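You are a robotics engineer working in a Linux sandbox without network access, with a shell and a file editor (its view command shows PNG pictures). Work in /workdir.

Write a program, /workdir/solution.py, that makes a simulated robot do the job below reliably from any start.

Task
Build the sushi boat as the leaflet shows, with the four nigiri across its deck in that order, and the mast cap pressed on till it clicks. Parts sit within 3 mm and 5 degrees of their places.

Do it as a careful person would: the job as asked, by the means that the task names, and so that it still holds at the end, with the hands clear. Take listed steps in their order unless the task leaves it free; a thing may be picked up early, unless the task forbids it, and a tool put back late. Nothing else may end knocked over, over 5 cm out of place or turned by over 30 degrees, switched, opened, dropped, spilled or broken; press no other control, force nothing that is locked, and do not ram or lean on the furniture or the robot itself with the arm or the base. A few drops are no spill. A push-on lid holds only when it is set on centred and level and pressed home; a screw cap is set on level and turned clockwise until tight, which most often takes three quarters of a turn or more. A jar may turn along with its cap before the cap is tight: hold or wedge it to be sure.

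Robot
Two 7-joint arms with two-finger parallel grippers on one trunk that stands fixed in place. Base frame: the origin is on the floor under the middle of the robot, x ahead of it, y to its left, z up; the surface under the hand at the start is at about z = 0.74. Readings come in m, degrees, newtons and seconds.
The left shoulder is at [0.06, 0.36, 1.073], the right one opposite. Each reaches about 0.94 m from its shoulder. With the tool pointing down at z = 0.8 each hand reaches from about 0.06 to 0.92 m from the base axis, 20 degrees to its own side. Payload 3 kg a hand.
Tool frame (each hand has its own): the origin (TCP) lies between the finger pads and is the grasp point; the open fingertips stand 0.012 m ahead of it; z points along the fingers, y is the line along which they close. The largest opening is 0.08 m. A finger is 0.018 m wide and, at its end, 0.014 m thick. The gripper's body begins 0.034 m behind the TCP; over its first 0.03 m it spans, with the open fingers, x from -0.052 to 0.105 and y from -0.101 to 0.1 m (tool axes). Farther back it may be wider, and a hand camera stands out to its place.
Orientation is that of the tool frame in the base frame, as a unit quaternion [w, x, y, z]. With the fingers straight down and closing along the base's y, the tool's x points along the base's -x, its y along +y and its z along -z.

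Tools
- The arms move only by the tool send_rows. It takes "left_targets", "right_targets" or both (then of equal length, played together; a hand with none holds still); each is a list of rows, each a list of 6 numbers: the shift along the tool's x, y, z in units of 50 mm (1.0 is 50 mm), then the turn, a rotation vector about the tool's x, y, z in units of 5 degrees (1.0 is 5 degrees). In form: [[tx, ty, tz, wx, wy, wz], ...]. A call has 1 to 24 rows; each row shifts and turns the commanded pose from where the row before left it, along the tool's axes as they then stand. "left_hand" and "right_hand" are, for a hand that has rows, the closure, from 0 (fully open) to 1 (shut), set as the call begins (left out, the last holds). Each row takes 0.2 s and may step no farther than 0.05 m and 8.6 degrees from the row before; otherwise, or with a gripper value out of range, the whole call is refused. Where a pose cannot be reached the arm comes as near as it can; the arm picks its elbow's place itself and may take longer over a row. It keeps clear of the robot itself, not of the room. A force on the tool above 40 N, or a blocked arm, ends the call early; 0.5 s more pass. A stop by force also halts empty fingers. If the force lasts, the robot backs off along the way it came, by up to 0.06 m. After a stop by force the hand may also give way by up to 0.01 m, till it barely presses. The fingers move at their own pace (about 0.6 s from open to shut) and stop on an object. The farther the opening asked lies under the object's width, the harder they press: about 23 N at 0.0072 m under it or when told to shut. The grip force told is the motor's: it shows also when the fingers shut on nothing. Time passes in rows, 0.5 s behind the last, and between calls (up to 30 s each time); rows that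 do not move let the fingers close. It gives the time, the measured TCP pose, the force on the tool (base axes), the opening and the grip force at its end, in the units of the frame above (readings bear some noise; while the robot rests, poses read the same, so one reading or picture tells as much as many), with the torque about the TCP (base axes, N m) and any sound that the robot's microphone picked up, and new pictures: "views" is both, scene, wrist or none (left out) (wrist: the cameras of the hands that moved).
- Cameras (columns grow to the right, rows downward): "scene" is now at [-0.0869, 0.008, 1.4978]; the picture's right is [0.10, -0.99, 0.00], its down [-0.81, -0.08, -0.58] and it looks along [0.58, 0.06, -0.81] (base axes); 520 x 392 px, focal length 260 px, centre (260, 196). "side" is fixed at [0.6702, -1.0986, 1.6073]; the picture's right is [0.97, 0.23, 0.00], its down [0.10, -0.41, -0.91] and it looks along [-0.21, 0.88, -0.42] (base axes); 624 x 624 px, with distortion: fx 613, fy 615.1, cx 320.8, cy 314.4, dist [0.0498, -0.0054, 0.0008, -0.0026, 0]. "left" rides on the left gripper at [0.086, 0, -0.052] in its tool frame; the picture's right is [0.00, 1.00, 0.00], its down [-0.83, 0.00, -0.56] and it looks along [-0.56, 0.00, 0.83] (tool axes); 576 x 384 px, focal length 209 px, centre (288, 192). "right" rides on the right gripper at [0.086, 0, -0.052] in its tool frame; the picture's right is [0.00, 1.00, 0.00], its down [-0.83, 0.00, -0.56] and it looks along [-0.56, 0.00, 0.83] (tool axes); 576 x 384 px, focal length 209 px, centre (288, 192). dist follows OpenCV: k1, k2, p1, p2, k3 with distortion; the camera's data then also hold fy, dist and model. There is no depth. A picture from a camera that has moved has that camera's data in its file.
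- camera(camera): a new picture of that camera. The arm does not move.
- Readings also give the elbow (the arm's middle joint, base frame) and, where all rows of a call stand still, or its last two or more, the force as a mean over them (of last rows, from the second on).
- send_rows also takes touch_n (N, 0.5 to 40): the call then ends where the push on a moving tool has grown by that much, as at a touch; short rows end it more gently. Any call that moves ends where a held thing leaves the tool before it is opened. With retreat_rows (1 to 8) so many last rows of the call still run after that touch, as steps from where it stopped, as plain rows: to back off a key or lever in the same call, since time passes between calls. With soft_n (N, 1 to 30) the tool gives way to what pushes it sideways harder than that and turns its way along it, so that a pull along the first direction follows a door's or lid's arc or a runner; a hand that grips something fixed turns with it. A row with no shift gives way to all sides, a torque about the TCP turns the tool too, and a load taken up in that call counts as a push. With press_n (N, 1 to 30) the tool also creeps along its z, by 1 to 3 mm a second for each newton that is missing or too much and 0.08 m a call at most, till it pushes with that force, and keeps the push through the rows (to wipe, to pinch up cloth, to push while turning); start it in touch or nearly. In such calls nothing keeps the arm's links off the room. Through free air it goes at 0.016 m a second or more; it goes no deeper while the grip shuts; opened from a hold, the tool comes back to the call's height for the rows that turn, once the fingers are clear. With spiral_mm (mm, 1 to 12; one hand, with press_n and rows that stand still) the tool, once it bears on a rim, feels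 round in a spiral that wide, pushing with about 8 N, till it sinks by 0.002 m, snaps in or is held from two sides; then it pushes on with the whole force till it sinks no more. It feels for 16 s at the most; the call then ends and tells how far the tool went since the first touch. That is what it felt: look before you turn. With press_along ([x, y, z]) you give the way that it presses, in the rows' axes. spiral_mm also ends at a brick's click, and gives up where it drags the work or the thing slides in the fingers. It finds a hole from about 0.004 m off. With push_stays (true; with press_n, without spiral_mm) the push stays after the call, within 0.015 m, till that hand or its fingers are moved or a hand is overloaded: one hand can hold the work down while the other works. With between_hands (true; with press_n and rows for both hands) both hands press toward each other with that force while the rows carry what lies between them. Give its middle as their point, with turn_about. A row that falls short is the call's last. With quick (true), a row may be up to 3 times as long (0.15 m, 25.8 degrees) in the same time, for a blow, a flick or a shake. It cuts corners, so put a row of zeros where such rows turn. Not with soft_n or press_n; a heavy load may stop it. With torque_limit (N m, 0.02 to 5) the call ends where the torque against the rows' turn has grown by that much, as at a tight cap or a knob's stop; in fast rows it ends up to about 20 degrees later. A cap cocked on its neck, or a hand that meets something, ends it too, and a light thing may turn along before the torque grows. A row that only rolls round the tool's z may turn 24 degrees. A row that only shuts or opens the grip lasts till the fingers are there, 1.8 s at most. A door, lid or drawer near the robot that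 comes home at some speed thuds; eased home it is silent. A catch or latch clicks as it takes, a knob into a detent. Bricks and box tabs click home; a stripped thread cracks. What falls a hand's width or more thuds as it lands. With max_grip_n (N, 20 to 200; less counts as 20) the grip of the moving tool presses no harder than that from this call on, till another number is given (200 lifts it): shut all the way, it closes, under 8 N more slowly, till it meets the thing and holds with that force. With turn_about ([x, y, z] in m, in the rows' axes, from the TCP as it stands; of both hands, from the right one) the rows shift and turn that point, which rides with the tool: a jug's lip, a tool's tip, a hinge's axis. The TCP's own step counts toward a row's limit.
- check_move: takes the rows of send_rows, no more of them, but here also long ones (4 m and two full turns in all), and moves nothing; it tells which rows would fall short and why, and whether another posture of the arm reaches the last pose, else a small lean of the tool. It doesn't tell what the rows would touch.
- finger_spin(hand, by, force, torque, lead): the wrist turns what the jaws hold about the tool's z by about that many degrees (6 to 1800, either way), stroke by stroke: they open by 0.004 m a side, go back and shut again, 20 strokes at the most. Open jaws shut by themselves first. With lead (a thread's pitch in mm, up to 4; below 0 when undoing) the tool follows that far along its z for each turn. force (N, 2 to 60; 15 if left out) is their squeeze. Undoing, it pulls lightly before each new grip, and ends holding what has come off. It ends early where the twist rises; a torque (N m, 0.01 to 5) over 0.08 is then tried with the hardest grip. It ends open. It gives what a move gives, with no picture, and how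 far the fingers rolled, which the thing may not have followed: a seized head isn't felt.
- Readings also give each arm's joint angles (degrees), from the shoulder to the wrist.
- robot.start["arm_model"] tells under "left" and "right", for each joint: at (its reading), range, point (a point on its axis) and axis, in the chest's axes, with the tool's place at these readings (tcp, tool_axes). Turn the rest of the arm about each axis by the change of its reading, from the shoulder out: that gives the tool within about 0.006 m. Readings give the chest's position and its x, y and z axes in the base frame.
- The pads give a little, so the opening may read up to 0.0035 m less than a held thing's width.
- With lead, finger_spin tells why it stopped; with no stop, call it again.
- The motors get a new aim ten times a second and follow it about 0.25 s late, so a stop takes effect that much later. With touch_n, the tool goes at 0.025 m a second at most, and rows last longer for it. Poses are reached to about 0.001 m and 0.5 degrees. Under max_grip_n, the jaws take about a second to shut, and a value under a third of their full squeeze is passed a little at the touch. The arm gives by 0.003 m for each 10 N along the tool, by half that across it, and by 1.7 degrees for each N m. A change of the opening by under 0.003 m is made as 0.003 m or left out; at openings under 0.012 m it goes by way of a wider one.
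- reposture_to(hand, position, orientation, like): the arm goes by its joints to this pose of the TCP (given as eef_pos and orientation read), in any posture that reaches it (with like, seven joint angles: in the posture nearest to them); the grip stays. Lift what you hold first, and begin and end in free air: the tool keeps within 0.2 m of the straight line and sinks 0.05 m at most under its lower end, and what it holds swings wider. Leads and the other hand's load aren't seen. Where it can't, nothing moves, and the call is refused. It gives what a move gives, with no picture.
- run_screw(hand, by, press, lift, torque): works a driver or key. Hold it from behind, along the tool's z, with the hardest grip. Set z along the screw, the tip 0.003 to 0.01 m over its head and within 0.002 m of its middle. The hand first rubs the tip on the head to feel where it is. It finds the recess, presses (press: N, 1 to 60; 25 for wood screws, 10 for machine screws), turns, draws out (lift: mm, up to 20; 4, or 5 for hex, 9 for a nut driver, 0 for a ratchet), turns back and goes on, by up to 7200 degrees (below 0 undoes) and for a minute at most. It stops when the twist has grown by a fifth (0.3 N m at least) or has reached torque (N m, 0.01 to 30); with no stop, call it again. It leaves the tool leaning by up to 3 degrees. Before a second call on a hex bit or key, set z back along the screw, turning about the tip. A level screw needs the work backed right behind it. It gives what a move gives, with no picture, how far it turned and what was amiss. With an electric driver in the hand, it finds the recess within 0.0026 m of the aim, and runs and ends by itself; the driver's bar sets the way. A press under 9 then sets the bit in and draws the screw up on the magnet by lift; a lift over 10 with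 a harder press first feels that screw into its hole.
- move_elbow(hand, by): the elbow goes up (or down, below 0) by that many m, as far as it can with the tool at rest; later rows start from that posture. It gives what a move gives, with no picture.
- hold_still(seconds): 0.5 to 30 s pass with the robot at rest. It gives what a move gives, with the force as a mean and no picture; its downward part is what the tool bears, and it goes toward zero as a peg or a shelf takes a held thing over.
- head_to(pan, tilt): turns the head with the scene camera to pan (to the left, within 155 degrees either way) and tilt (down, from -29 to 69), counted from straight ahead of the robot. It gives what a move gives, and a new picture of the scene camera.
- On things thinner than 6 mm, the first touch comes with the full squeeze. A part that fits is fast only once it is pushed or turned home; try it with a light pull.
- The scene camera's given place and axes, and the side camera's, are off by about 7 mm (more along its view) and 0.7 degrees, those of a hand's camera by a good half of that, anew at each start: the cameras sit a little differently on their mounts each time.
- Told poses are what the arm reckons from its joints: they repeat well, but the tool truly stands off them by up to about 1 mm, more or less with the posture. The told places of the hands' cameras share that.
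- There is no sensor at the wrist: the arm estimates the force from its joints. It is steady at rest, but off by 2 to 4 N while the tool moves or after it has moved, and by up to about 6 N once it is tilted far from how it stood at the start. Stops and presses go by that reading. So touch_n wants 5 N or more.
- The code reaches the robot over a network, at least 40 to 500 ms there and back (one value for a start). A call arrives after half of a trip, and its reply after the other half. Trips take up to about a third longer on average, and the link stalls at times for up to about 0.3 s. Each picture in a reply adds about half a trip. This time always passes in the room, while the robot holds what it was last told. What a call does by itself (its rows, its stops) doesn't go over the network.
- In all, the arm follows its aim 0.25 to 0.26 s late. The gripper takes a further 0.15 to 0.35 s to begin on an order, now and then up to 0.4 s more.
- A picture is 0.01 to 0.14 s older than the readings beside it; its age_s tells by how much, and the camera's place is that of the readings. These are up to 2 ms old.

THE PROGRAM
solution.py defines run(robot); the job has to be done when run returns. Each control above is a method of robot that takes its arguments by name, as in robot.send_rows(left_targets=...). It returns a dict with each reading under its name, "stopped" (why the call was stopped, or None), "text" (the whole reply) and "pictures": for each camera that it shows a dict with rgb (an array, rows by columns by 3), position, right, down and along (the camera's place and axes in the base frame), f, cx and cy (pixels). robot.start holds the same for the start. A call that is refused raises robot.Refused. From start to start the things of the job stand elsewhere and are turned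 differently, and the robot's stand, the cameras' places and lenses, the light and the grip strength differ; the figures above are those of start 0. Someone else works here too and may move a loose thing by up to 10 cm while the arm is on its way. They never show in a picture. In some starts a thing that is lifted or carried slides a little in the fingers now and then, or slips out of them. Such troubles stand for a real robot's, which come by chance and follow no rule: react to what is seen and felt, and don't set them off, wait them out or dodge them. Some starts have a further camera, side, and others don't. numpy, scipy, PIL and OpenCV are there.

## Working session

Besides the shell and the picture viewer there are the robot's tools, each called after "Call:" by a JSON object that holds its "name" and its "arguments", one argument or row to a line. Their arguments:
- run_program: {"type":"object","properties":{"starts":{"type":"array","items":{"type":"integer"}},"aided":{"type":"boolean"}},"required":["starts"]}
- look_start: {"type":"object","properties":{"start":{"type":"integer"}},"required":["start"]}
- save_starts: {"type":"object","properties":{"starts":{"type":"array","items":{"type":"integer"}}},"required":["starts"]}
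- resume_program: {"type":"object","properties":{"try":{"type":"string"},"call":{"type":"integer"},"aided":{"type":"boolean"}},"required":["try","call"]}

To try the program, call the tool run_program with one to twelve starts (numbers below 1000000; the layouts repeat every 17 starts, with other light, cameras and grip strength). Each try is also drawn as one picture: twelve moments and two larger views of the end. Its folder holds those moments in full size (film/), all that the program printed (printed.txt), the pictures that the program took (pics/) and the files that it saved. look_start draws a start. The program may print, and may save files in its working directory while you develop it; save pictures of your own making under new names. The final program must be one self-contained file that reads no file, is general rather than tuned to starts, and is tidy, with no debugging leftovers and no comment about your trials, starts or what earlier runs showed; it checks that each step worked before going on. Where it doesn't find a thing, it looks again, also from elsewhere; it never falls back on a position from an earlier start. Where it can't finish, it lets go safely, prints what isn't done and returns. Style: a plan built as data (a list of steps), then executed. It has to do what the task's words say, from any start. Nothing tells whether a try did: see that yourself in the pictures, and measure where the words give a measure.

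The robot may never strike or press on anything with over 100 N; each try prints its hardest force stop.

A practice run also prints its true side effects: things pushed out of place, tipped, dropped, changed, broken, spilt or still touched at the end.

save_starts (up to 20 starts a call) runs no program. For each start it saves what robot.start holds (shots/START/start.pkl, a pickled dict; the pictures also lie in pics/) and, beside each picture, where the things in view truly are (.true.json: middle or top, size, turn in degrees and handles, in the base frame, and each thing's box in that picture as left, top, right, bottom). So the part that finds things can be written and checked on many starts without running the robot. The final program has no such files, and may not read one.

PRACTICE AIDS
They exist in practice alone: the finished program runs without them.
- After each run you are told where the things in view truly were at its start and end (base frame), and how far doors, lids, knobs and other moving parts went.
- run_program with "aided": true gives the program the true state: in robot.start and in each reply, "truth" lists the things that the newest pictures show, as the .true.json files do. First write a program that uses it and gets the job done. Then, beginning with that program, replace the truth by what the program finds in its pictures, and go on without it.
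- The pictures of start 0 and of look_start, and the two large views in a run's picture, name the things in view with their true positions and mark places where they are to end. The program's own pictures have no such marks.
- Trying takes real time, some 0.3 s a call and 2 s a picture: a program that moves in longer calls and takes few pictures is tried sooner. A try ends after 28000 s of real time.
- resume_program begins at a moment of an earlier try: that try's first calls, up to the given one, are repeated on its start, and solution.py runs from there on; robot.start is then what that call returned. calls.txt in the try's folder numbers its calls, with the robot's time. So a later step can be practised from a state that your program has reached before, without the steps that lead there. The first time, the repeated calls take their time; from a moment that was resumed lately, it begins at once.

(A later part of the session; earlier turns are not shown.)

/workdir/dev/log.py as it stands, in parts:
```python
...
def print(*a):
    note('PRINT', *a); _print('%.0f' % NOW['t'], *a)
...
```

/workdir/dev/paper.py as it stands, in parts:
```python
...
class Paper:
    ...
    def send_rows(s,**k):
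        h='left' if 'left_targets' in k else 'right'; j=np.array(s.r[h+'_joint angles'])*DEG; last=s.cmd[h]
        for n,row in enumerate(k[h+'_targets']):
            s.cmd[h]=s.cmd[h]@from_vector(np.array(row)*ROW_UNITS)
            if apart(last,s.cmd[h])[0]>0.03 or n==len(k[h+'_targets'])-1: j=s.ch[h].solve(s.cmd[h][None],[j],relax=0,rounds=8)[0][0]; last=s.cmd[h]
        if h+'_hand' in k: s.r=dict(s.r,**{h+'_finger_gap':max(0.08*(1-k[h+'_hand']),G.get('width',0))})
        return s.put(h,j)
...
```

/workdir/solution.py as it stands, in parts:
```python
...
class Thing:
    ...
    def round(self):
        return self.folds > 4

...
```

Call:
{"name": "resume_program", "arguments": {
  "try": "061_start234",
  "call": 835,
  "aided": true
}}

```text
start 234: the program ran to its end; ended at 1788 s after 4 calls; force stops 0; side effects: none; picture: runs/063_start234/film.png
truly, at the start (base frame, m): boat hull middle [0.531, 0.057, 0.782], turned -94.0 degrees; bamboo deck middle [0.351, 0.06, 0.754], turned -79.0 degrees; boat cabin middle [0.449, 0.476, 0.763], turned 77.0 degrees; cabin roof middle [0.658, 0.438, 0.756], turned -173.0 degrees; boat railing middle [0.635, -0.357, 0.752], turned 28.0 degrees; boat railing middle [0.388, -0.263, 0.752], turned 110.0 degrees; boat mast middle [0.475, -0.285, 0.834], turned -90.0 degrees; boat sail middle [0.56, -0.247, 0.809], turned -90.0 degrees; tuna nigiri middle [0.431, 0.332, 0.753], turned -43.0 degrees; omelette nigiri middle [0.283, 0.282, 0.753], turned -178.0 degrees; prawn nigiri middle [0.607, 0.346, 0.753], turned -40.0 degrees; mackerel nigiri middle [0.354, 0.501, 0.753], turned 17.0 degrees; sushi slate middle [0.351, 0.321, 0.746], turned -92.0 degrees; sushi boat leaflet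 middle [0.788, 0.026, 0.873], turned -95.0 degrees
truly, at the end (base frame, m): boat hull middle [0.531, 0.057, 0.782], turned -94.0 degrees; bamboo deck middle [0.535, 0.102, 0.794], turned 85.0 degrees; boat cabin middle [0.596, 0.249, 0.814], turned 2.0 degrees; cabin roof middle [0.806, 0.393, 0.756], turned -52.0 degrees; boat railing middle [0.596, 0.098, 0.804], turned 85.0 degrees; boat railing middle [0.474, 0.108, 0.804], turned 85.0 degrees; boat mast middle [0.522, -0.056, 0.87], turned -4.0 degrees; boat sail middle [0.522, -0.057, 0.903], turned -94.0 degrees; tuna nigiri middle [0.54, 0.172, 0.805], turned 86.0 degrees; omelette nigiri middle [0.537, 0.125, 0.805], turned -95.0 degrees; prawn nigiri middle [0.533, 0.081, 0.805], turned -94.0 degrees; mackerel nigiri middle [0.53, 0.034, 0.805], turned -95.0 degrees; sushi boat leaflet middle [0.788, 0.026, 0.873], turned -95.0 degrees; sushi slate middle [0.351, 0.321, 0.746], turned -92.0 degrees
0.0, 0.16, -0.19]
left_finger_gap: 0.0
left_finger_force: 25.9
left_joint angles: [37.7, 14.8, 4.8, 105.1, -1.6, 60.3, 58.8]
left_elbow: [0.1829, 0.2571, 1.3571]
right_eef_pos: [0.3799, -0.4997, 1.0802]
right_orientation: [0.0, 0.001, 1.0, 0.001]
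right_contact_force: [-0.1, -1.6, 0.7]
right_mean force: [-0.14, -1.55, 0.59]
right_moment: [-0.04, -0.14, -0.3]
right_finger_gap: 0.0273
right_finger_force: 0.0
right_joint angles: [-23.5, -36.5, -0.2, 151.7, 0.0, 64.8, -23.5]
right_elbow: [-0.0509, -0.3119, 1.376]
left joints allow a turn about the tool's z of: [300.0, -60.0]
chest position: [0.0001, -0.0, 1.073]
chest axes: [[1.0, 0.0, 0.0], [0.0, 1.0, 0.0], [0.0, 0.0, 1.0]]
BEFORE [('boat hull', [0.531, 0.057, 0.782], 0), ('boat cabin', [0.596, 0.249, 0.814], 90), ('cabin roof', [0.806, 0.393, 0.756], 0)]
start joints [37.7, 14.8, 4.8, 105.1, -1.6, 60.3, 58.8]
goal joints [26.1, 6.6, 0.1, 129.1, -18.1, 48.4, -66.2]
legs 1
goal [[0.2511, 0.966, 0.062, 0.5416], [0.9388, -0.2586, 0.2277, 0.156], [0.236, 0.0011, -0.9718, 0.9511], [0.0, 0.0, 0.0, 1.0]]
  line [0.522, -0.057, 1.031] z [0.0, 0.0, -1.0]
  line [0.529, -0.035, 1.022] z [0.01, 0.03, -1.0]
  line [0.535, -0.013, 1.014] z [0.02, 0.05, -1.0]
  line [0.54, 0.008, 1.005] z [0.03, 0.08, -1.0]
  line [0.543, 0.03, 0.997] z [0.04, 0.1, -0.99]
  line [0.546, 0.052, 0.989] z [0.05, 0.12, -0.99]
  line [0.547, 0.073, 0.981] z [0.05, 0.15, -0.99]
  line [0.547, 0.094, 0.974] z [0.06, 0.17, -0.98]
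  line [0.547, 0.115, 0.966] z [0.06, 0.19, -0.98]
  line [0.545, 0.136, 0.959] z [0.06, 0.21, -0.98]
  line [0.542, 0.156, 0.951] z [0.06, 0.23, -0.97]
SWUNG time_s: 1786.2
left_eef_pos: [0.5421, 0.1558, 0.9513]
left_orientation: [-0.073, 0.788, 0.604, 0.095]
left_contact_force: [-1.4, -1.2, 0.9]
left_moment: [0.0, -0.11, -0.07]
left_finger_gap: 0.0
left_finger_force: 26.0
left_joint angles: [20.4, 6.8, 6.0, 128.8, -19.0, 48.8, -65.5]
left_elbow: [0.1681, 0.3109, 1.377]
right_eef_pos: [0.3798, -0.4996, 1.0803]
right_orientation: [0.0, 0.001, 1.0, 0.001]
right_contact_force: [1.3, -0.2, -2.0]
right_moment: [-0.23, 0.04, -0.29]
right_finger_gap: 0.0273
right_finger_force: 0.1
right_joint angles: [-23.5, -36.5, -0.2, 151.7, 0.0, 64.8, -23.5]
right_elbow: [-0.0509, -0.3119, 1.376]
chest position: [-0.0, 0.0001, 1.073]
chest axes: [[1.0, 0.0, 0.0001], [0.0, 1.0, -0.0001], [-0.0001, 0.0001, 1.0]]
AFTER [('boat hull', [0.531, 0.057, 0.782], 0), ('boat cabin', [0.596, 0.249, 0.814], 90), ('cabin roof', [0.806, 0.393, 0.756], 0)]
```

```bash
cd /workdir && cp dev/final_candidate6.py solution.py && md5sum solution.py && d=$(ls -d runs/* | tail -1) && echo $d && cat $d/printed.txt | cut -c1-900; ls $d/pics
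```

```text
71914972a94011ca40f35c679ec7a71a  solution.py
runs/063_start234
AT RESUME time_s: 1781.6
left_eef_pos: [0.5217, -0.0565, 1.0304]
left_orientation: [0.001, -0.137, 0.991, 0.002]
left_contact_force: [-0.1, -0.8, -1.0]
left_mean force: [-0.46, -0.76, -1.2]
left_moment: [0.0, 0.16, -0.19]
left_finger_gap: 0.0
left_finger_force: 25.9
left_joint angles: [37.7, 14.8, 4.8, 105.1, -1.6, 60.3, 58.8]
left_elbow: [0.1829, 0.2571, 1.3571]
right_eef_pos: [0.3799, -0.4997, 1.0802]
right_orientation: [0.0, 0.001, 1.0, 0.001]
right_contact_force: [-0.1, -1.6, 0.7]
right_mean force: [-0.14, -1.55, 0.59]
right_moment: [-0.04, -0.14, -0.3]
right_finger_gap: 0.0273
right_finger_force: 0.0
right_joint angles: [-23.5, -36.5, -0.2, 151.7, 0.0, 64.8, -23.5]
right_elbow: [-0.0509, -0.3119, 1.376]
left joints allow a turn about the tool's z of: [300.0, -60.0]
chest position: [0.0001, -0.0, 1.073]
chest axes: [[1.0, 0.0, 0.0], [0.0, 1.0, 0.0], [0.0, 0.0, 1.0]]
BEFORE [('boat hull', [0.531, 0.057, 0.782], 0), ('boat cabin', [0.596, 0.249, 0.814], 90), ('cabin roof', [0.806, 0.393, 0.756], 0)]
start joints [37.7, 14.8, 4.8, 105.1, -1.6, 60.3, 58.8]
goal joints [26.1, 6.6, 0.1, 129.1, -18.1, 48.4, -66.2]
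legs 1
goal [[0.2511, 0.966, 0.062, 0.5416], [0.9388, -0.2586, 0.2277, 0.156], [0.236, 0.0011, -0.9718, 0.9511], [0.0, 0.0, 0.0, 1.0]]
  line [0.522, -0.057, 1.031] z [0.0, 0.0, -1.0]
  line [0.529, -0.035, 1.022] z [0.01, 0.03, -1.0]
  line [0.535, -0.013, 1.014] z [0.02, 0.05, -1.0]
  line [0.54, 0.008, 1.005] z [0.03, 0.08, -1.0]
  line [0.543, 0.03, 0.997] z [0.04, 0.1, -0.99]
  line [0.546, 0.052, 0.989] z [0.05, 0.12, -0.99]
  line [0.547, 0.073, 0.981] z [0.05, 0.15, -0.99]
  line [0.547, 0.094, 0.974] z [0.06, 0.17, -0.98]
  line [0.547, 0.115, 0.966] z [0.06, 0.19, -0.98]
  line [0.545, 0.136, 0.959] z [0.06, 0.21, -0.98]
  line [0.542, 0.156, 0.951] z [0.06, 0.23, -0.97]
SWUNG time_s: 1786.2
left_eef_pos: [0.5421, 0.1558, 0.9513]
left_orientation: [-0.073, 0.788, 0.604, 0.095]
left_contact_force: [-1.4, -1.2, 0.9]
left_moment: [0.0, -0.11, -0.07]
left_finger_gap: 0.0
left_finger_force: 26.0
left_joint angles: [20.4, 6.8, 6.0, 128.8, -19.0, 48.8, -65.5]
left_elbow: [0.1681, 0.3109, 1.377]
right_eef_pos: [0.3798, -0.4996, 1.0803]
right_orientation: [0.0, 0.001, 1.0, 0.001]
right_contact_force: [1.3, -0.2, -2.0]
right_moment: [-0.23, 0.04, -0.29]
right_finger_gap: 0.0273
right_finger_force: 0.1
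right_joint angles: [-23.5, -36.5, -0.2, 151.7, 0.0, 64.8, -23.5]
right_elbow: [-0.0509, -0.3119, 1.376]
chest position: [-0.0, 0.0001, 1.073]
chest axes: [[1.0, 0.0, 0.0001], [0.0, 1.0, -0.0001], [-0.0001, 0.0001, 1.0]]
AFTER [('boat hull', [0.531, 0.057, 0.782], 0), ('boat cabin', [0.596, 0.249, 0.814], 90), ('cabin roof', [0.806, 0.393, 0.756], 0)]
901_scene.json
901_scene.png
903_scene.json
903_scene.png
904_left.json
904_left.png
```

```bash
cd /workdir && sed -n 486,527p solution.py; python - <<'E'
import glob,re,numpy as np
for d in sorted(glob.glob('runs/0[456]*_start*')):
    try: L=[l.split() for l in open(d+'/calls.txt')]
    except: continue
    L=[l for l in L if len(l)>=4 and l[0].isdigit()]
    if len(L)<500: continue
    t=np.array([float(l[1]) for l in L]); dt=np.diff(t); kind=[l[3] for l in L][1:]
    # the last run of 6+ send_rows calls of about 2 s or more each
    best=None; i=len(dt)-1
    while i>6:
        j=i
        while j>0 and kind[j]=='send_rows' and dt[j]>1.55: j-=1
        if i-j>=6: best=(j+1,i); break
        i=min(j,i-1)
    if best: print(d[5:], 'calls',L[best[0]+1][0],'-',L[best[1]+1][0], np.round(dt[best[0]:best[1]+1],1).tolist()[-11:])
E
```

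```text
HULL_TOP = 52
SOCKET, PEG, PIN_X, PIN_Y = 160, -148, 75, 61.6


def hull_shape():
    """The origin is the middle of the recess, level with the top; x points to the bow."""
    side = [(-180, 50), (-140, 64.2), (-90, 73.2), (0, 76.3), (90, 73.2), (150, 58.3), (210, 34.4), (260, 5.3)]
    flank = [(-105, 48), (-105, 70.5), *side[2:5], (105, 69.5), (105, 48)]
    slabs = [mirrored(side[:2] + flank[1:2]), mirrored(flank[5:6] + side[5:]), flank, [(x, -y) for x, y in flank]]
    chines = ((1, 1, -14), (0.92, 0.85, -30), (0.8, 0.6, -44), (0.5, 0.6, -HULL_TOP))
    belly = [(long * x, wide * y, z) for long, wide, z in chines for x, y in mirrored(side)]
    solids = [Solid(prism(slab, -12, 0), 'pine', drawn=False) for slab in slabs]
    solids += [Solid(prism(mirrored(side), -14, -12), 'pine', drawn=False), Solid(belly, 'walnut', drawn=False),
               Solid(block(10, 10, 0, 8, PEG) + ring(8, 8, 10, PEG), 'pine'),
               Solid(block(16, 16, 0, 14, SOCKET), 'walnut'),
               Solid([(x, y, z) for x, z in ((216, 0), (247, 0), (272, 28), (258, 35)) for y in (-6, 6)], drawn=False)]
    solids += [Solid(lathe([(2.9, 0), (2.9, 8.8), (1.9, 10)], x, y), smooth=True)
               for x in (-PIN_X, PIN_X) for y in (-PIN_Y, PIN_Y)]
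    lines = (loop(prism(mirrored(side), 0)) + loop(ring(105, 48, 0)) + loop(ring(105, 48, -12))
             + loop(ring(6.2, 6.2, 14, SOCKET)))
    return Shape(solids, lines, spacing=5)


def deck_shape():
    solids = [Solid(block(104.3, 47.2, 2, 12), 'green'), Solid(block(102.3, 45.2, 0, 2), 'green', drawn=False)]
    solids += [Solid(block(3.9, 35, 13, 28, x), 'walnut') for x in (-100.3, 100.3)]
    return Shape(solids, spacing=4)


def railing_shape():
    return Shape([Solid(block(87, 6, 17, 25), 'red'), Solid(block(83.8, 6, 0, 17), 'red')], spacing=4)


def cabin_shape():
    return Shape([Solid(block(22, 22, 0, 38), 'pine'), Solid(block(8, 8, 38, 44) + ring(6, 6, 46), 'pine')],
                 loop(ring(10.4, 10.4, 0)))


def roof_shape():
    return Shape([Solid(block(27, 27, 0, 10) + ring(4, 4, 26), 'blue'),
                  Solid(lathe([(3.2, 26), (3.2, 28), (0.5, 33)]), 'brass', smooth=True)], loop(ring(8.4, 8.4, 0)))

042_start106 calls 723 - 731 [2.7, 2.6, 2.3, 1.8, 1.8, 2.6, 3.0, 2.9, 2.6]
042_start110 calls 435 - 442 [2.5, 1.6, 1.6, 1.7, 1.8, 1.8, 1.7, 1.8]
042_start111 calls 731 - 740 [2.9, 2.2, 2.4, 1.7, 1.8, 2.3, 3.3, 3.0, 2.9, 2.6]
042_start112 calls 709 - 714 [2.6, 2.2, 2.3, 2.5, 3.0, 2.4]
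042_start113 calls 662 - 669 [2.6, 2.0, 2.2, 2.1, 2.8, 2.8, 2.8, 2.4]
042_start114 calls 727 - 736 [2.4, 2.1, 2.3, 1.7, 1.7, 2.0, 2.9, 2.9, 2.9, 2.6]
042_start116 calls 731 - 739 [2.6, 2.2, 2.5, 1.8, 1.8, 2.4, 3.2, 3.0, 2.7]
042_start68 calls 760 - 766 [2.5, 2.0, 2.1, 2.1, 2.7, 2.8, 2.4]
042_start84 calls 3360 - 3366 [2.5, 1.9, 2.1, 2.3, 2.5, 3.3, 1.9]
045_start119 calls 474 - 481 [2.6, 1.8, 1.6, 1.8, 1.8, 1.8, 1.6, 1.8]
045_start123 calls 480 - 487 [2.7, 1.9, 1.9, 1.9, 1.9, 2.0, 1.9, 1.9]
045_start124 calls 464 - 471 [2.6, 1.8, 1.7, 1.9, 1.7, 1.8, 1.9, 1.8]
045_start125 calls 1002 - 1010 [2.4, 2.1, 2.3, 1.7, 1.7, 2.3, 2.8, 2.9, 2.5]
045_start127 calls 773 - 778 [2.0, 1.7, 2.0, 2.0, 2.6, 2.0]
045_start129 calls 786 - 792 [1.9, 1.8, 2.0, 2.1, 2.6, 2.6, 2.1]
045_start131 calls 739 - 745 [2.1, 1.8, 2.0, 2.1, 2.6, 2.6, 2.2]
045_start132 calls 835 - 842 [2.8, 1.9, 2.0, 1.9, 1.8, 1.8, 1.9, 2.0]
046_start137 calls 688 - 695 [2.8, 1.7, 1.9, 2.0, 1.9, 2.6, 1.9, 2.1]
046_start138 calls 698 - 703 [2.6, 1.7, 1.6, 1.9, 1.6, 1.7]
046_start139 calls 662 - 667 [1.7, 1.9, 1.9, 1.9, 2.0, 1.9]
046_start143 calls 726 - 731 [2.4, 1.7, 1.6, 1.8, 2.0, 2.3]
046_start145 calls 867 - 873 [2.7, 1.6, 1.7, 1.9, 2.1, 2.3, 1.9]
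046_start147 calls 1037 - 1044 [2.7, 1.9, 1.8, 2.0, 1.8, 2.1, 1.9, 1.7]
046_start150 calls 655 - 662 [2.2, 1.9, 2.2, 2.2, 2.8, 2.7, 2.3, 6.8]
046_start151 calls 821 - 827 [2.6, 1.6, 1.7, 1.8, 1.8, 2.3, 1.9]
047_start171 calls 621 - 626 [2.2, 1.7, 2.1, 1.9, 2.8, 2.1]
047_start172 calls 877 - 883 [1.9, 1.7, 2.0, 2.1, 2.5, 2.6, 2.1]
047_start173 calls 442 - 449 [3.0, 1.9, 1.9, 1.9, 1.9, 1.9, 1.9, 1.9]
047_start174 calls 499 - 506 [2.6, 1.8, 1.6, 1.8, 1.9, 6.2, 1.6, 1.8]
047_start175 calls 805 - 812 [1.8, 2.0, 2.0, 2.2, 2.6, 2.7, 2.6, 2.2]
047_start176 calls 795 - 802 [2.4, 2.6, 2.3, 2.1, 2.9, 2.8, 2.9, 2.5]
047_start177 calls 644 - 653 [2.3, 2.0, 2.2, 1.6, 1.6, 2.3, 2.8, 2.8, 2.8, 2.4]
049_start178 calls 732 - 740 [2.0, 2.0, 2.2, 1.6, 1.6, 1.9, 2.8, 2.8, 2.3]
049_start179 calls 463 - 470 [2.4, 1.8, 1.8, 1.7, 1.8, 1.7, 1.8, 1.8]
049_start180 calls 715 - 723 [2.2, 2.1, 2.3, 1.6, 1.7, 2.2, 2.8, 2.9, 2.4]
049_start181 calls 646 - 653 [2.0, 1.9, 2.2, 2.1, 2.7, 2.8, 2.7, 2.3]
049_start182 calls 775 - 782 [2.0, 2.1, 2.2, 2.5, 2.8, 2.8, 2.8, 2.5]
049_start183 calls 857 - 865 [2.1, 2.2, 2.3, 1.6, 1.7, 2.1, 2.8, 2.9, 2.4]
049_start184 calls 531 - 536 [1.9, 1.9, 1.9, 6.3, 2.0, 1.9]
049_start185 calls 746 - 752 [1.7, 1.8, 1.9, 1.9, 2.6, 2.5, 2.2]
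050_start186 calls 664 - 669 [2.3, 2.3, 2.1, 2.3, 2.7, 2.1]
050_start188 calls 532 - 538 [1.9, 1.6, 1.6, 1.6, 1.7, 2.2, 1.7]
050_start189 calls 507 - 512 [1.9, 1.8, 1.6, 2.4, 1.9, 1.6]
050_start190 calls 812 - 817 [2.7, 1.6, 1.6, 5.7, 5.6, 2.6]
050_start191 calls 684 - 692 [2.3, 2.4, 2.2, 1.7, 1.7, 2.0, 2.9, 2.8, 2.5]
050_start192 calls 1664 - 1680 [1.8, 1.8, 1.6, 1.8, 1.6, 1.7, 1.8, 1.8, 2.0, 6.2, 1.8]
050_start193 calls 764 - 771 [1.8, 2.4, 1.9, 2.0, 2.5, 2.6, 2.6, 2.2]
050_start194 calls 1069 - 1074 [2.0, 2.0, 1.8, 1.9, 1.8, 1.7]
053_start192 calls 375 - 382 [2.5, 1.8, 1.7, 1.8, 1.8, 1.8, 1.8, 1.8]
055_start192 calls 697 - 704 [1.8, 2.2, 2.0, 2.1, 2.6, 2.6, 2.5, 2.2]
055_start195 calls 427 - 434 [2.7, 1.7, 1.9, 1.9, 1.9, 2.1, 1.9, 1.8]
055_start196 calls 331 - 338 [2.7, 1.9, 2.0, 1.9, 1.9, 1.9, 1.9, 1.9]
055_start197 calls 312 - 319 [2.6, 1.8, 1.9, 1.8, 1.6, 6.2, 1.8, 1.8]
055_start198 calls 2262 - 2267 [2.1, 2.9, 5.6, 5.5, 1.6, 2.2]
055_start199 calls 489 - 494 [2.1, 1.9, 1.8, 2.0, 2.8, 1.6]
055_start58 calls 499 - 506 [2.5, 1.6, 1.8, 1.7, 1.8, 1.6, 1.8, 1.6]
055_start84 calls 741 - 747 [2.1, 2.3, 2.1, 2.3, 2.8, 2.7, 2.3]
056_start196 calls 677 - 683 [2.2, 1.9, 2.1, 1.7, 2.3, 2.8, 2.3]
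056_start198 calls 454 - 461 [2.8, 1.9, 2.0, 2.0, 1.9, 2.1, 1.8, 2.0]
056_start199 calls 1528 - 1535 [2.6, 1.7, 1.8, 1.8, 1.8, 1.8, 1.8, 1.8]
056_start205 calls 636 - 641 [2.5, 2.2, 2.2, 2.1, 2.8, 2.2]
056_start206 calls 745 - 751 [2.1, 2.5, 2.1, 2.2, 2.6, 2.7, 2.3]
056_start207 calls 894 - 900 [2.1, 1.8, 2.1, 1.9, 2.6, 2.7, 2.2]
056_start208 calls 471 - 476 [1.8, 2.2, 1.8, 1.8, 1.8, 1.8]
056_start209 calls 442 - 447 [1.7, 1.8, 1.8, 1.6, 1.7, 1.6]
057_start210 calls 479 - 486 [2.6, 1.9, 2.1, 1.6, 1.9, 1.7, 1.7, 1.7]
057_start211 calls 709 - 715 [2.4, 2.3, 2.2, 2.4, 2.9, 2.8, 2.5]
057_start212 calls 748 - 754 [2.1, 2.0, 2.0, 2.1, 2.6, 2.6, 2.2]
057_start213 calls 676 - 681 [1.9, 1.8, 2.0, 2.0, 2.6, 1.9]
057_start214 calls 757 - 762 [2.0, 1.8, 2.1, 2.0, 2.6, 2.1]
057_start215 calls 411 - 418 [2.5, 1.7, 1.8, 1.6, 1.8, 1.7, 1.8, 1.8]
057_start216 calls 753 - 759 [2.3, 2.1, 2.3, 2.5, 2.9, 2.9, 2.5]
057_start217 calls 833 - 839 [1.8, 2.0, 2.0, 1.8, 2.6, 2.5, 2.2]
058_start210 calls 479 - 486 [2.6, 1.9, 2.1, 1.6, 1.9, 1.7, 1.7, 1.7]
059_start210 calls 1131 - 1136 [1.9, 1.9, 1.9, 6.2, 1.9, 1.9]
060_start218 calls 716 - 724 [2.4, 2.0, 2.2, 1.6, 1.7, 2.3, 2.9, 2.8, 2.4]
060_start219 calls 456 - 463 [2.7, 1.8, 1.9, 1.9, 1.9, 1.7, 1.9, 1.6]
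060_start220 calls 667 - 672 [1.6, 2.1, 2.8, 2.7, 2.8, 2.3]
060_start222 calls 776 - 783 [2.0, 2.1, 2.1, 2.3, 2.6, 2.7, 2.7, 2.3]
060_start223 calls 581 - 588 [2.7, 1.9, 1.9, 2.0, 1.9, 1.9, 2.0, 2.1]
060_start224 calls 459 - 466 [2.6, 2.0, 1.8, 1.9, 1.9, 1.7, 1.8, 1.9]
060_start225 calls 509 - 516 [2.5, 1.7, 1.8, 1.8, 1.8, 1.6, 1.7, 1.8]
060_start226 calls 704 - 711 [2.5, 2.2, 2.3, 1.7, 1.7, 2.3, 2.9, 2.3]
061_start227 calls 896 - 903 [2.3, 2.4, 2.1, 1.6, 2.2, 2.7, 2.8, 2.4]
061_start228 calls 767 - 774 [2.3, 2.0, 2.2, 2.3, 2.8, 2.9, 2.8, 2.4]
061_start229 calls 619 - 626 [2.5, 1.6, 1.7, 1.8, 1.6, 1.6, 1.6, 1.6]
061_start230 calls 755 - 761 [2.0, 1.9, 2.1, 2.0, 2.8, 2.8, 2.3]
061_start231 calls 714 - 723 [2.4, 2.2, 2.3, 1.8, 1.7, 2.2, 3.0, 3.0, 3.0, 2.5]
061_start232 calls 836 - 843 [2.2, 1.9, 2.1, 2.0, 2.7, 2.7, 2.7, 2.3]
061_start233 calls 779 - 787 [2.6, 2.0, 2.3, 1.6, 1.7, 2.1, 2.8, 2.9, 2.4]
061_start234 calls 828 - 835 [2.4, 2.5, 2.3, 2.4, 2.9, 2.9, 2.9, 2.4]
063_start234 calls 828 - 835 [2.4, 2.5, 2.3, 2.4, 2.9, 2.9, 2.9, 2.4]
```

```bash
cd /workdir && cat > solution.py <<'E'
import numpy as np
STILL = [0.0] * 6
def show(tag, r):
    print(tag, 't', r.get('time_s'), 'tcp', r.get('left_eef_pos'), 'F', r.get('left_contact_force'), 'M', r.get('left_moment'), 'heard', r.get('heard'), 'stopped', r.get('stopped'))
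    for t in r.get('truth') or []:
        if any(w in t['name'] for w in ('cabin', 'cap', 'hull', 'tuna', 'mast')):
            print('     ', t['name'], np.round(t['centre'], 4).tolist(), 'tilt', t.get('tilt'))
def run(robot):
    show('resume', robot.start)
    show('look', robot.camera(camera='scene'))
    for force in (12, 18, 24):
        show(f'press {force}', robot.send_rows(left_targets=[STILL] * 10, press_n=force, views='both'))
    show('raised', robot.send_rows(left_targets=[[0, 0, -0.18, 0, 0, 0]] * 5 + [STILL] * 2, views='both'))
E
cp solution.py dev/probe_press.py
```

```text
(no output)
```

Call:
{"name": "resume_program", "arguments": {
  "try": "061_start234",
  "call": 831,
  "aided": true
}}

```text
start 234: the program ran to its end; ended at 1784 s after 5 calls; force stops 0; side effects: none; picture: runs/064_start234/film.png
truly, at the start (base frame, m): boat hull middle [0.531, 0.057, 0.782], turned -94.0 degrees; bamboo deck middle [0.351, 0.06, 0.754], turned -79.0 degrees; boat cabin middle [0.449, 0.476, 0.763], turned 77.0 degrees; cabin roof middle [0.658, 0.438, 0.756], turned -173.0 degrees; boat railing middle [0.635, -0.357, 0.752], turned 28.0 degrees; boat railing middle [0.388, -0.263, 0.752], turned 110.0 degrees; boat mast middle [0.475, -0.285, 0.834], turned -90.0 degrees; boat sail middle [0.56, -0.247, 0.809], turned -90.0 degrees; tuna nigiri middle [0.431, 0.332, 0.753], turned -43.0 degrees; omelette nigiri middle [0.283, 0.282, 0.753], turned -178.0 degrees; prawn nigiri middle [0.607, 0.346, 0.753], turned -40.0 degrees; mackerel nigiri middle [0.354, 0.501, 0.753], turned 17.0 degrees; sushi slate middle [0.351, 0.321, 0.746], turned -92.0 degrees; sushi boat leaflet middle [0.788, 0.026, 0.873], turned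 -95.0 degrees
truly, at the end (base frame, m): boat hull middle [0.531, 0.057, 0.782], turned -94.0 degrees; bamboo deck middle [0.535, 0.103, 0.794], turned 85.0 degrees; boat cabin middle [0.546, 0.251, 0.815], turned 175.0 degrees; cabin roof middle [0.546, 0.251, 0.846], turned -95.0 degrees; boat railing middle [0.596, 0.098, 0.804], turned 85.0 degrees; boat railing middle [0.474, 0.108, 0.804], turned 85.0 degrees; boat mast middle [0.522, -0.056, 0.87], turned -4.0 degrees; boat sail middle [0.522, -0.057, 0.903], turned -94.0 degrees; tuna nigiri middle [0.54, 0.173, 0.805], turned 86.0 degrees; omelette nigiri middle [0.537, 0.125, 0.805], turned -95.0 degrees; prawn nigiri middle [0.533, 0.081, 0.805], turned -94.0 degrees; mackerel nigiri middle [0.53, 0.034, 0.805], turned -95.0 degrees; mast cap middle [0.522, -0.056, 0.965], turned -35.0 degrees; sushi boat leaflet middle [0.788, 0.026, 0.873], turned -95.0 degrees
resume t 1770.5 tcp [0.5222, -0.0577, 0.9913] F [-0.9, -2.3, 2.4] M [0.17, 0.1, 0.01] heard None stopped stopped in row 8 (left hand): the force on the tool changed by as much as was asked; the commanded pose now lies on the row's line, as far along as the tool got
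      boat hull [0.531, 0.057, 0.782] tilt 0
      boat cabin [0.546, 0.251, 0.815] tilt 0
      cabin roof [0.546, 0.251, 0.846] tilt 0
      boat mast [0.522, -0.056, 0.87] tilt 0
      tuna nigiri [0.54, 0.173, 0.805] tilt 0
look t None tcp None F None M None heard None stopped None
      boat hull [0.531, 0.057, 0.782] tilt 0
      boat cabin [0.546, 0.251, 0.815] tilt 0
      cabin roof [0.546, 0.251, 0.846] tilt 0
      boat mast [0.522, -0.056, 0.87] tilt 0
      tuna nigiri [0.54, 0.173, 0.805] tilt 0
press 12 t 1774.1 tcp [0.5228, -0.0574, 0.9909] F [-0.9, -1.3, 11.7] M [0.04, 0.06, -0.03] heard None stopped None
      boat hull [0.531, 0.057, 0.782] tilt 0
      boat cabin [0.546, 0.251, 0.815] tilt 0
      cabin roof [0.546, 0.251, 0.846] tilt 0
      boat mast [0.523, -0.056, 0.87] tilt 0
      tuna nigiri [0.54, 0.173, 0.805] tilt 0
      mast cap [0.523, -0.056, 0.965] tilt 0
press 18 t 1777.3 tcp [0.5236, -0.0583, 0.9905] F [-1.3, -0.4, 18.3] M [-0.13, 0.01, -0.11] heard None stopped None
      boat hull [0.531, 0.057, 0.782] tilt 0
      boat cabin [0.546, 0.251, 0.815] tilt 0
      cabin roof [0.546, 0.251, 0.847] tilt 0
      boat mast [0.523, -0.057, 0.87] tilt 0
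      tuna nigiri [0.54, 0.173, 0.805] tilt 0
      mast cap [0.524, -0.057, 0.965] tilt 1
press 24 t 1780.5 tcp [0.5237, -0.0591, 0.9894] F [-0.2, -0.4, 24.1] M [-0.09, 0.06, -0.08] heard snap stopped None
      boat hull [0.531, 0.057, 0.783] tilt 0
      boat cabin [0.546, 0.251, 0.816] tilt 0
      cabin roof [0.546, 0.251, 0.847] tilt 0
      boat mast [0.523, -0.057, 0.87] tilt 1
      tuna nigiri [0.54, 0.173, 0.805] tilt 0
      mast cap [0.524, -0.058, 0.964] tilt 1
raised t 1783.2 tcp [0.5219, -0.0568, 1.02] F [-1.6, -0.8, -0.6] M [0.09, -0.08, -0.27] heard None stopped None
      boat hull [0.531, 0.057, 0.782] tilt 0
      boat cabin [0.546, 0.251, 0.815] tilt 0
      cabin roof [0.546, 0.251, 0.846] tilt 0
      boat mast [0.523, -0.057, 0.87] tilt 0
      tuna nigiri [0.54, 0.173, 0.805] tilt 0
      mast cap [0.523, -0.057, 0.965] tilt 0
```

```bash
cd /workdir && cp dev/final_candidate6.py solution.py && md5sum solution.py && d=$(ls -d runs/* | tail -1) && echo $d && cat $d/printed.txt | cut -c1-300; ls $d/pics
```

```text
71914972a94011ca40f35c679ec7a71a  solution.py
runs/064_start234
resume t 1770.5 tcp [0.5222, -0.0577, 0.9913] F [-0.9, -2.3, 2.4] M [0.17, 0.1, 0.01] heard None stopped stopped in row 8 (left hand): the force on the tool changed by as much as was asked; the commanded pose now lies on the row's line, as far along as the tool got
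      boat hull [0.531, 0.057, 0.782] tilt 0
      boat cabin [0.546, 0.251, 0.815] tilt 0
      cabin roof [0.546, 0.251, 0.846] tilt 0
      boat mast [0.522, -0.056, 0.87] tilt 0
      tuna nigiri [0.54, 0.173, 0.805] tilt 0
look t None tcp None F None M None heard None stopped None
      boat hull [0.531, 0.057, 0.782] tilt 0
      boat cabin [0.546, 0.251, 0.815] tilt 0
      cabin roof [0.546, 0.251, 0.846] tilt 0
      boat mast [0.522, -0.056, 0.87] tilt 0
      tuna nigiri [0.54, 0.173, 0.805] tilt 0
press 12 t 1774.1 tcp [0.5228, -0.0574, 0.9909] F [-0.9, -1.3, 11.7] M [0.04, 0.06, -0.03] heard None stopped None
      boat hull [0.531, 0.057, 0.782] tilt 0
      boat cabin [0.546, 0.251, 0.815] tilt 0
      cabin roof [0.546, 0.251, 0.846] tilt 0
      boat mast [0.523, -0.056, 0.87] tilt 0
      tuna nigiri [0.54, 0.173, 0.805] tilt 0
      mast cap [0.523, -0.056, 0.965] tilt 0
press 18 t 1777.3 tcp [0.5236, -0.0583, 0.9905] F [-1.3, -0.4, 18.3] M [-0.13, 0.01, -0.11] heard None stopped None
      boat hull [0.531, 0.057, 0.782] tilt 0
      boat cabin [0.546, 0.251, 0.815] tilt 0
      cabin roof [0.546, 0.251, 0.847] tilt 0
      boat mast [0.523, -0.057, 0.87] tilt 0
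      tuna nigiri [0.54, 0.173, 0.805] tilt 0
      mast cap [0.524, -0.057, 0.965] tilt 1
press 24 t 1780.5 tcp [0.5237, -0.0591, 0.9894] F [-0.2, -0.4, 24.1] M [-0.09, 0.06, -0.08] heard snap stopped None
      boat hull [0.531, 0.057, 0.783] tilt 0
      boat cabin [0.546, 0.251, 0.816] tilt 0
      cabin roof [0.546, 0.251, 0.847] tilt 0
      boat mast [0.523, -0.057, 0.87] tilt 1
      tuna nigiri [0.54, 0.173, 0.805] tilt 0
      mast cap [0.524, -0.058, 0.964] tilt 1
raised t 1783.2 tcp [0.5219, -0.0568, 1.02] F [-1.6, -0.8, -0.6] M [0.09, -0.08, -0.27] heard None stopped None
      boat hull [0.531, 0.057, 0.782] tilt 0
      boat cabin [0.546, 0.251, 0.815] tilt 0
      cabin roof [0.546, 0.251, 0.846] tilt 0
      boat mast [0.523, -0.057, 0.87] tilt 0
      tuna nigiri [0.54, 0.173, 0.805] tilt 0
      mast cap [0.523, -0.057, 0.965] tilt 0
897_scene.json
897_scene.png
898_left.json
898_left.png
898_scene.json
898_scene.png
899_left.json
899_left.png
899_scene.json
899_scene.png
900_left.json
900_left.png
900_scene.json
900_scene.png
901_left.json
901_left.png
901_scene.json
901_scene.png
```

```bash
cd /workdir && cat > solution.py <<'E'
import numpy as np
STILL = [0.0] * 6
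def show(tag, r):
    print(tag, 't', r.get('time_s'), 'tcp', r.get('left_eef_pos'), 'F', r.get('left_contact_force'), 'heard', r.get('heard'), 'stopped', r.get('stopped'))
    for t in r.get('truth') or []:
        if any(w in t['name'] for w in ('cabin', 'hull')):
            print('     ', t['name'], np.round(t['centre'], 4).tolist(), 'tilt', t.get('tilt'))
def run(robot):
    for force in (12, 18, 24):
        show(f'press {force}', robot.send_rows(left_targets=[STILL] * 10, press_n=force))
    show('raised', robot.send_rows(left_targets=[[0, 0, -0.185, 0, 0, 0]] * 6 + [STILL] * 2))
    show('look', robot.camera(camera='scene'))
    for _ in range(3):
        show('later', robot.send_rows(left_targets=[STILL] * 10, views='scene'))
E
```

```text
(no output)
```

Call:
{"name": "resume_program", "arguments": {
  "try": "061_start234",
  "call": 831,
  "aided": true
}}

```text
start 234: the program ran to its end; ended at 1791 s after 8 calls; force stops 0; side effects: none; picture: runs/065_start234/film.png
truly, at the start (base frame, m): boat hull middle [0.531, 0.057, 0.782], turned -94.0 degrees; bamboo deck middle [0.351, 0.06, 0.754], turned -79.0 degrees; boat cabin middle [0.449, 0.476, 0.763], turned 77.0 degrees; cabin roof middle [0.658, 0.438, 0.756], turned -173.0 degrees; boat railing middle [0.635, -0.357, 0.752], turned 28.0 degrees; boat railing middle [0.388, -0.263, 0.752], turned 110.0 degrees; boat mast middle [0.475, -0.285, 0.834], turned -90.0 degrees; boat sail middle [0.56, -0.247, 0.809], turned -90.0 degrees; tuna nigiri middle [0.431, 0.332, 0.753], turned -43.0 degrees; omelette nigiri middle [0.283, 0.282, 0.753], turned -178.0 degrees; prawn nigiri middle [0.607, 0.346, 0.753], turned -40.0 degrees; mackerel nigiri middle [0.354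, 0.501, 0.753], turned 17.0 degrees; sushi slate middle [0.351, 0.321, 0.746], turned -92.0 degrees; sushi boat leaflet middle [0.788, 0.026, 0.873], turned -95.0 degrees
truly, at the end (base frame, m): boat hull middle [0.531, 0.057, 0.782], turned -94.0 degrees; bamboo deck middle [0.535, 0.103, 0.794], turned 85.0 degrees; boat cabin middle [0.546, 0.251, 0.815], turned 175.0 degrees; cabin roof middle [0.546, 0.251, 0.846], turned -95.0 degrees; boat railing middle [0.596, 0.098, 0.804], turned 85.0 degrees; boat railing middle [0.474, 0.108, 0.804], turned 85.0 degrees; boat mast middle [0.522, -0.056, 0.87], turned -4.0 degrees; boat sail middle [0.522, -0.057, 0.903], turned -94.0 degrees; tuna nigiri middle [0.54, 0.173, 0.805], turned 86.0 degrees; omelette nigiri middle [0.537, 0.125, 0.805], turned -95.0 degrees; prawn nigiri middle [0.533, 0.081, 0.805], turned -94.0 degrees; mackerel nigiri middle [0.53, 0.034, 0.805], turned -95.0 degrees; mast cap middle [0.522, -0.056, 0.965], turned -35.0 degrees; sushi boat leaflet middle [0.788, 0.026, 0.873], turned -95.0 degrees
press 12 t 1773.4 tcp [0.5228, -0.0576, 0.9909] F [-1.1, -1.5, 12.1] heard None stopped None
      boat hull [0.531, 0.057, 0.782] tilt 0
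      boat cabin [0.546, 0.251, 0.815] tilt 0
      cabin roof [0.546, 0.251, 0.846] tilt 0
press 18 t 1776.3 tcp [0.523, -0.0581, 0.9907] F [-1.5, -0.4, 17.4] heard None stopped None
      boat hull [0.531, 0.057, 0.782] tilt 0
      boat cabin [0.546, 0.251, 0.815] tilt 0
      cabin roof [0.546, 0.251, 0.847] tilt 0
press 24 t 1779.2 tcp [0.523, -0.0586, 0.9893] F [-1.7, 0.8, 24.3] heard snap stopped None
      boat hull [0.531, 0.057, 0.783] tilt 0
      boat cabin [0.546, 0.251, 0.815] tilt 0
      cabin roof [0.546, 0.251, 0.847] tilt 0
raised t 1781.6 tcp [0.5218, -0.0567, 1.0312] F [-1.0, -0.7, -1.2] heard None stopped None
      boat hull [0.531, 0.057, 0.782] tilt 0
      boat cabin [0.546, 0.251, 0.815] tilt 0
      cabin roof [0.546, 0.251, 0.846] tilt 0
look t None tcp None F None heard None stopped None
      boat hull [0.531, 0.057, 0.782] tilt 0
      boat cabin [0.546, 0.251, 0.815] tilt 0
      cabin roof [0.546, 0.251, 0.846] tilt 0
later t 1785.1 tcp [0.5218, -0.0568, 1.0312] F [-1.0, -0.7, -1.0] heard None stopped None
      boat hull [0.531, 0.057, 0.782] tilt 0
      boat cabin [0.546, 0.251, 0.815] tilt 0
      cabin roof [0.546, 0.251, 0.846] tilt 0
later t 1788.1 tcp [0.5218, -0.0568, 1.0312] F [-0.7, -0.6, -1.2] heard None stopped None
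      boat hull [0.531, 0.057, 0.782] tilt 0
      boat cabin [0.546, 0.251, 0.815] tilt 0
      cabin roof [0.546, 0.251, 0.846] tilt 0
later t 1791.1 tcp [0.5218, -0.0568, 1.0312] F [-0.8, -0.6, -0.9] heard None stopped None
      boat hull [0.531, 0.057, 0.782] tilt 0
      boat cabin [0.546, 0.251, 0.815] tilt 0
      cabin roof [0.546, 0.251, 0.846] tilt 0
```

```bash
cd /workdir && cp solution.py dev/probe_press2.py && cp dev/final_candidate6.py solution.py && md5sum solution.py && d=$(ls -d runs/* | tail -1) && echo $d && cat $d/printed.txt | cut -c1-200
```

```text
71914972a94011ca40f35c679ec7a71a  solution.py
runs/065_start234
press 12 t 1773.4 tcp [0.5228, -0.0576, 0.9909] F [-1.1, -1.5, 12.1] heard None stopped None
      boat hull [0.531, 0.057, 0.782] tilt 0
      boat cabin [0.546, 0.251, 0.815] tilt 0
      cabin roof [0.546, 0.251, 0.846] tilt 0
press 18 t 1776.3 tcp [0.523, -0.0581, 0.9907] F [-1.5, -0.4, 17.4] heard None stopped None
      boat hull [0.531, 0.057, 0.782] tilt 0
      boat cabin [0.546, 0.251, 0.815] tilt 0
      cabin roof [0.546, 0.251, 0.847] tilt 0
press 24 t 1779.2 tcp [0.523, -0.0586, 0.9893] F [-1.7, 0.8, 24.3] heard snap stopped None
      boat hull [0.531, 0.057, 0.783] tilt 0
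      boat cabin [0.546, 0.251, 0.815] tilt 0
      cabin roof [0.546, 0.251, 0.847] tilt 0
raised t 1781.6 tcp [0.5218, -0.0567, 1.0312] F [-1.0, -0.7, -1.2] heard None stopped None
      boat hull [0.531, 0.057, 0.782] tilt 0
      boat cabin [0.546, 0.251, 0.815] tilt 0
      cabin roof [0.546, 0.251, 0.846] tilt 0
look t None tcp None F None heard None stopped None
      boat hull [0.531, 0.057, 0.782] tilt 0
      boat cabin [0.546, 0.251, 0.815] tilt 0
      cabin roof [0.546, 0.251, 0.846] tilt 0
later t 1785.1 tcp [0.5218, -0.0568, 1.0312] F [-1.0, -0.7, -1.0] heard None stopped None
      boat hull [0.531, 0.057, 0.782] tilt 0
      boat cabin [0.546, 0.251, 0.815] tilt 0
      cabin roof [0.546, 0.251, 0.846] tilt 0
later t 1788.1 tcp [0.5218, -0.0568, 1.0312] F [-0.7, -0.6, -1.2] heard None stopped None
      boat hull [0.531, 0.057, 0.782] tilt 0
      boat cabin [0.546, 0.251, 0.815] tilt 0
      cabin roof [0.546, 0.251, 0.846] tilt 0
later t 1791.1 tcp [0.5218, -0.0568, 1.0312] F [-0.8, -0.6, -0.9] heard None stopped None
      boat hull [0.531, 0.057, 0.782] tilt 0
      boat cabin [0.546, 0.251, 0.815] tilt 0
      cabin roof [0.546, 0.251, 0.846] tilt 0
```

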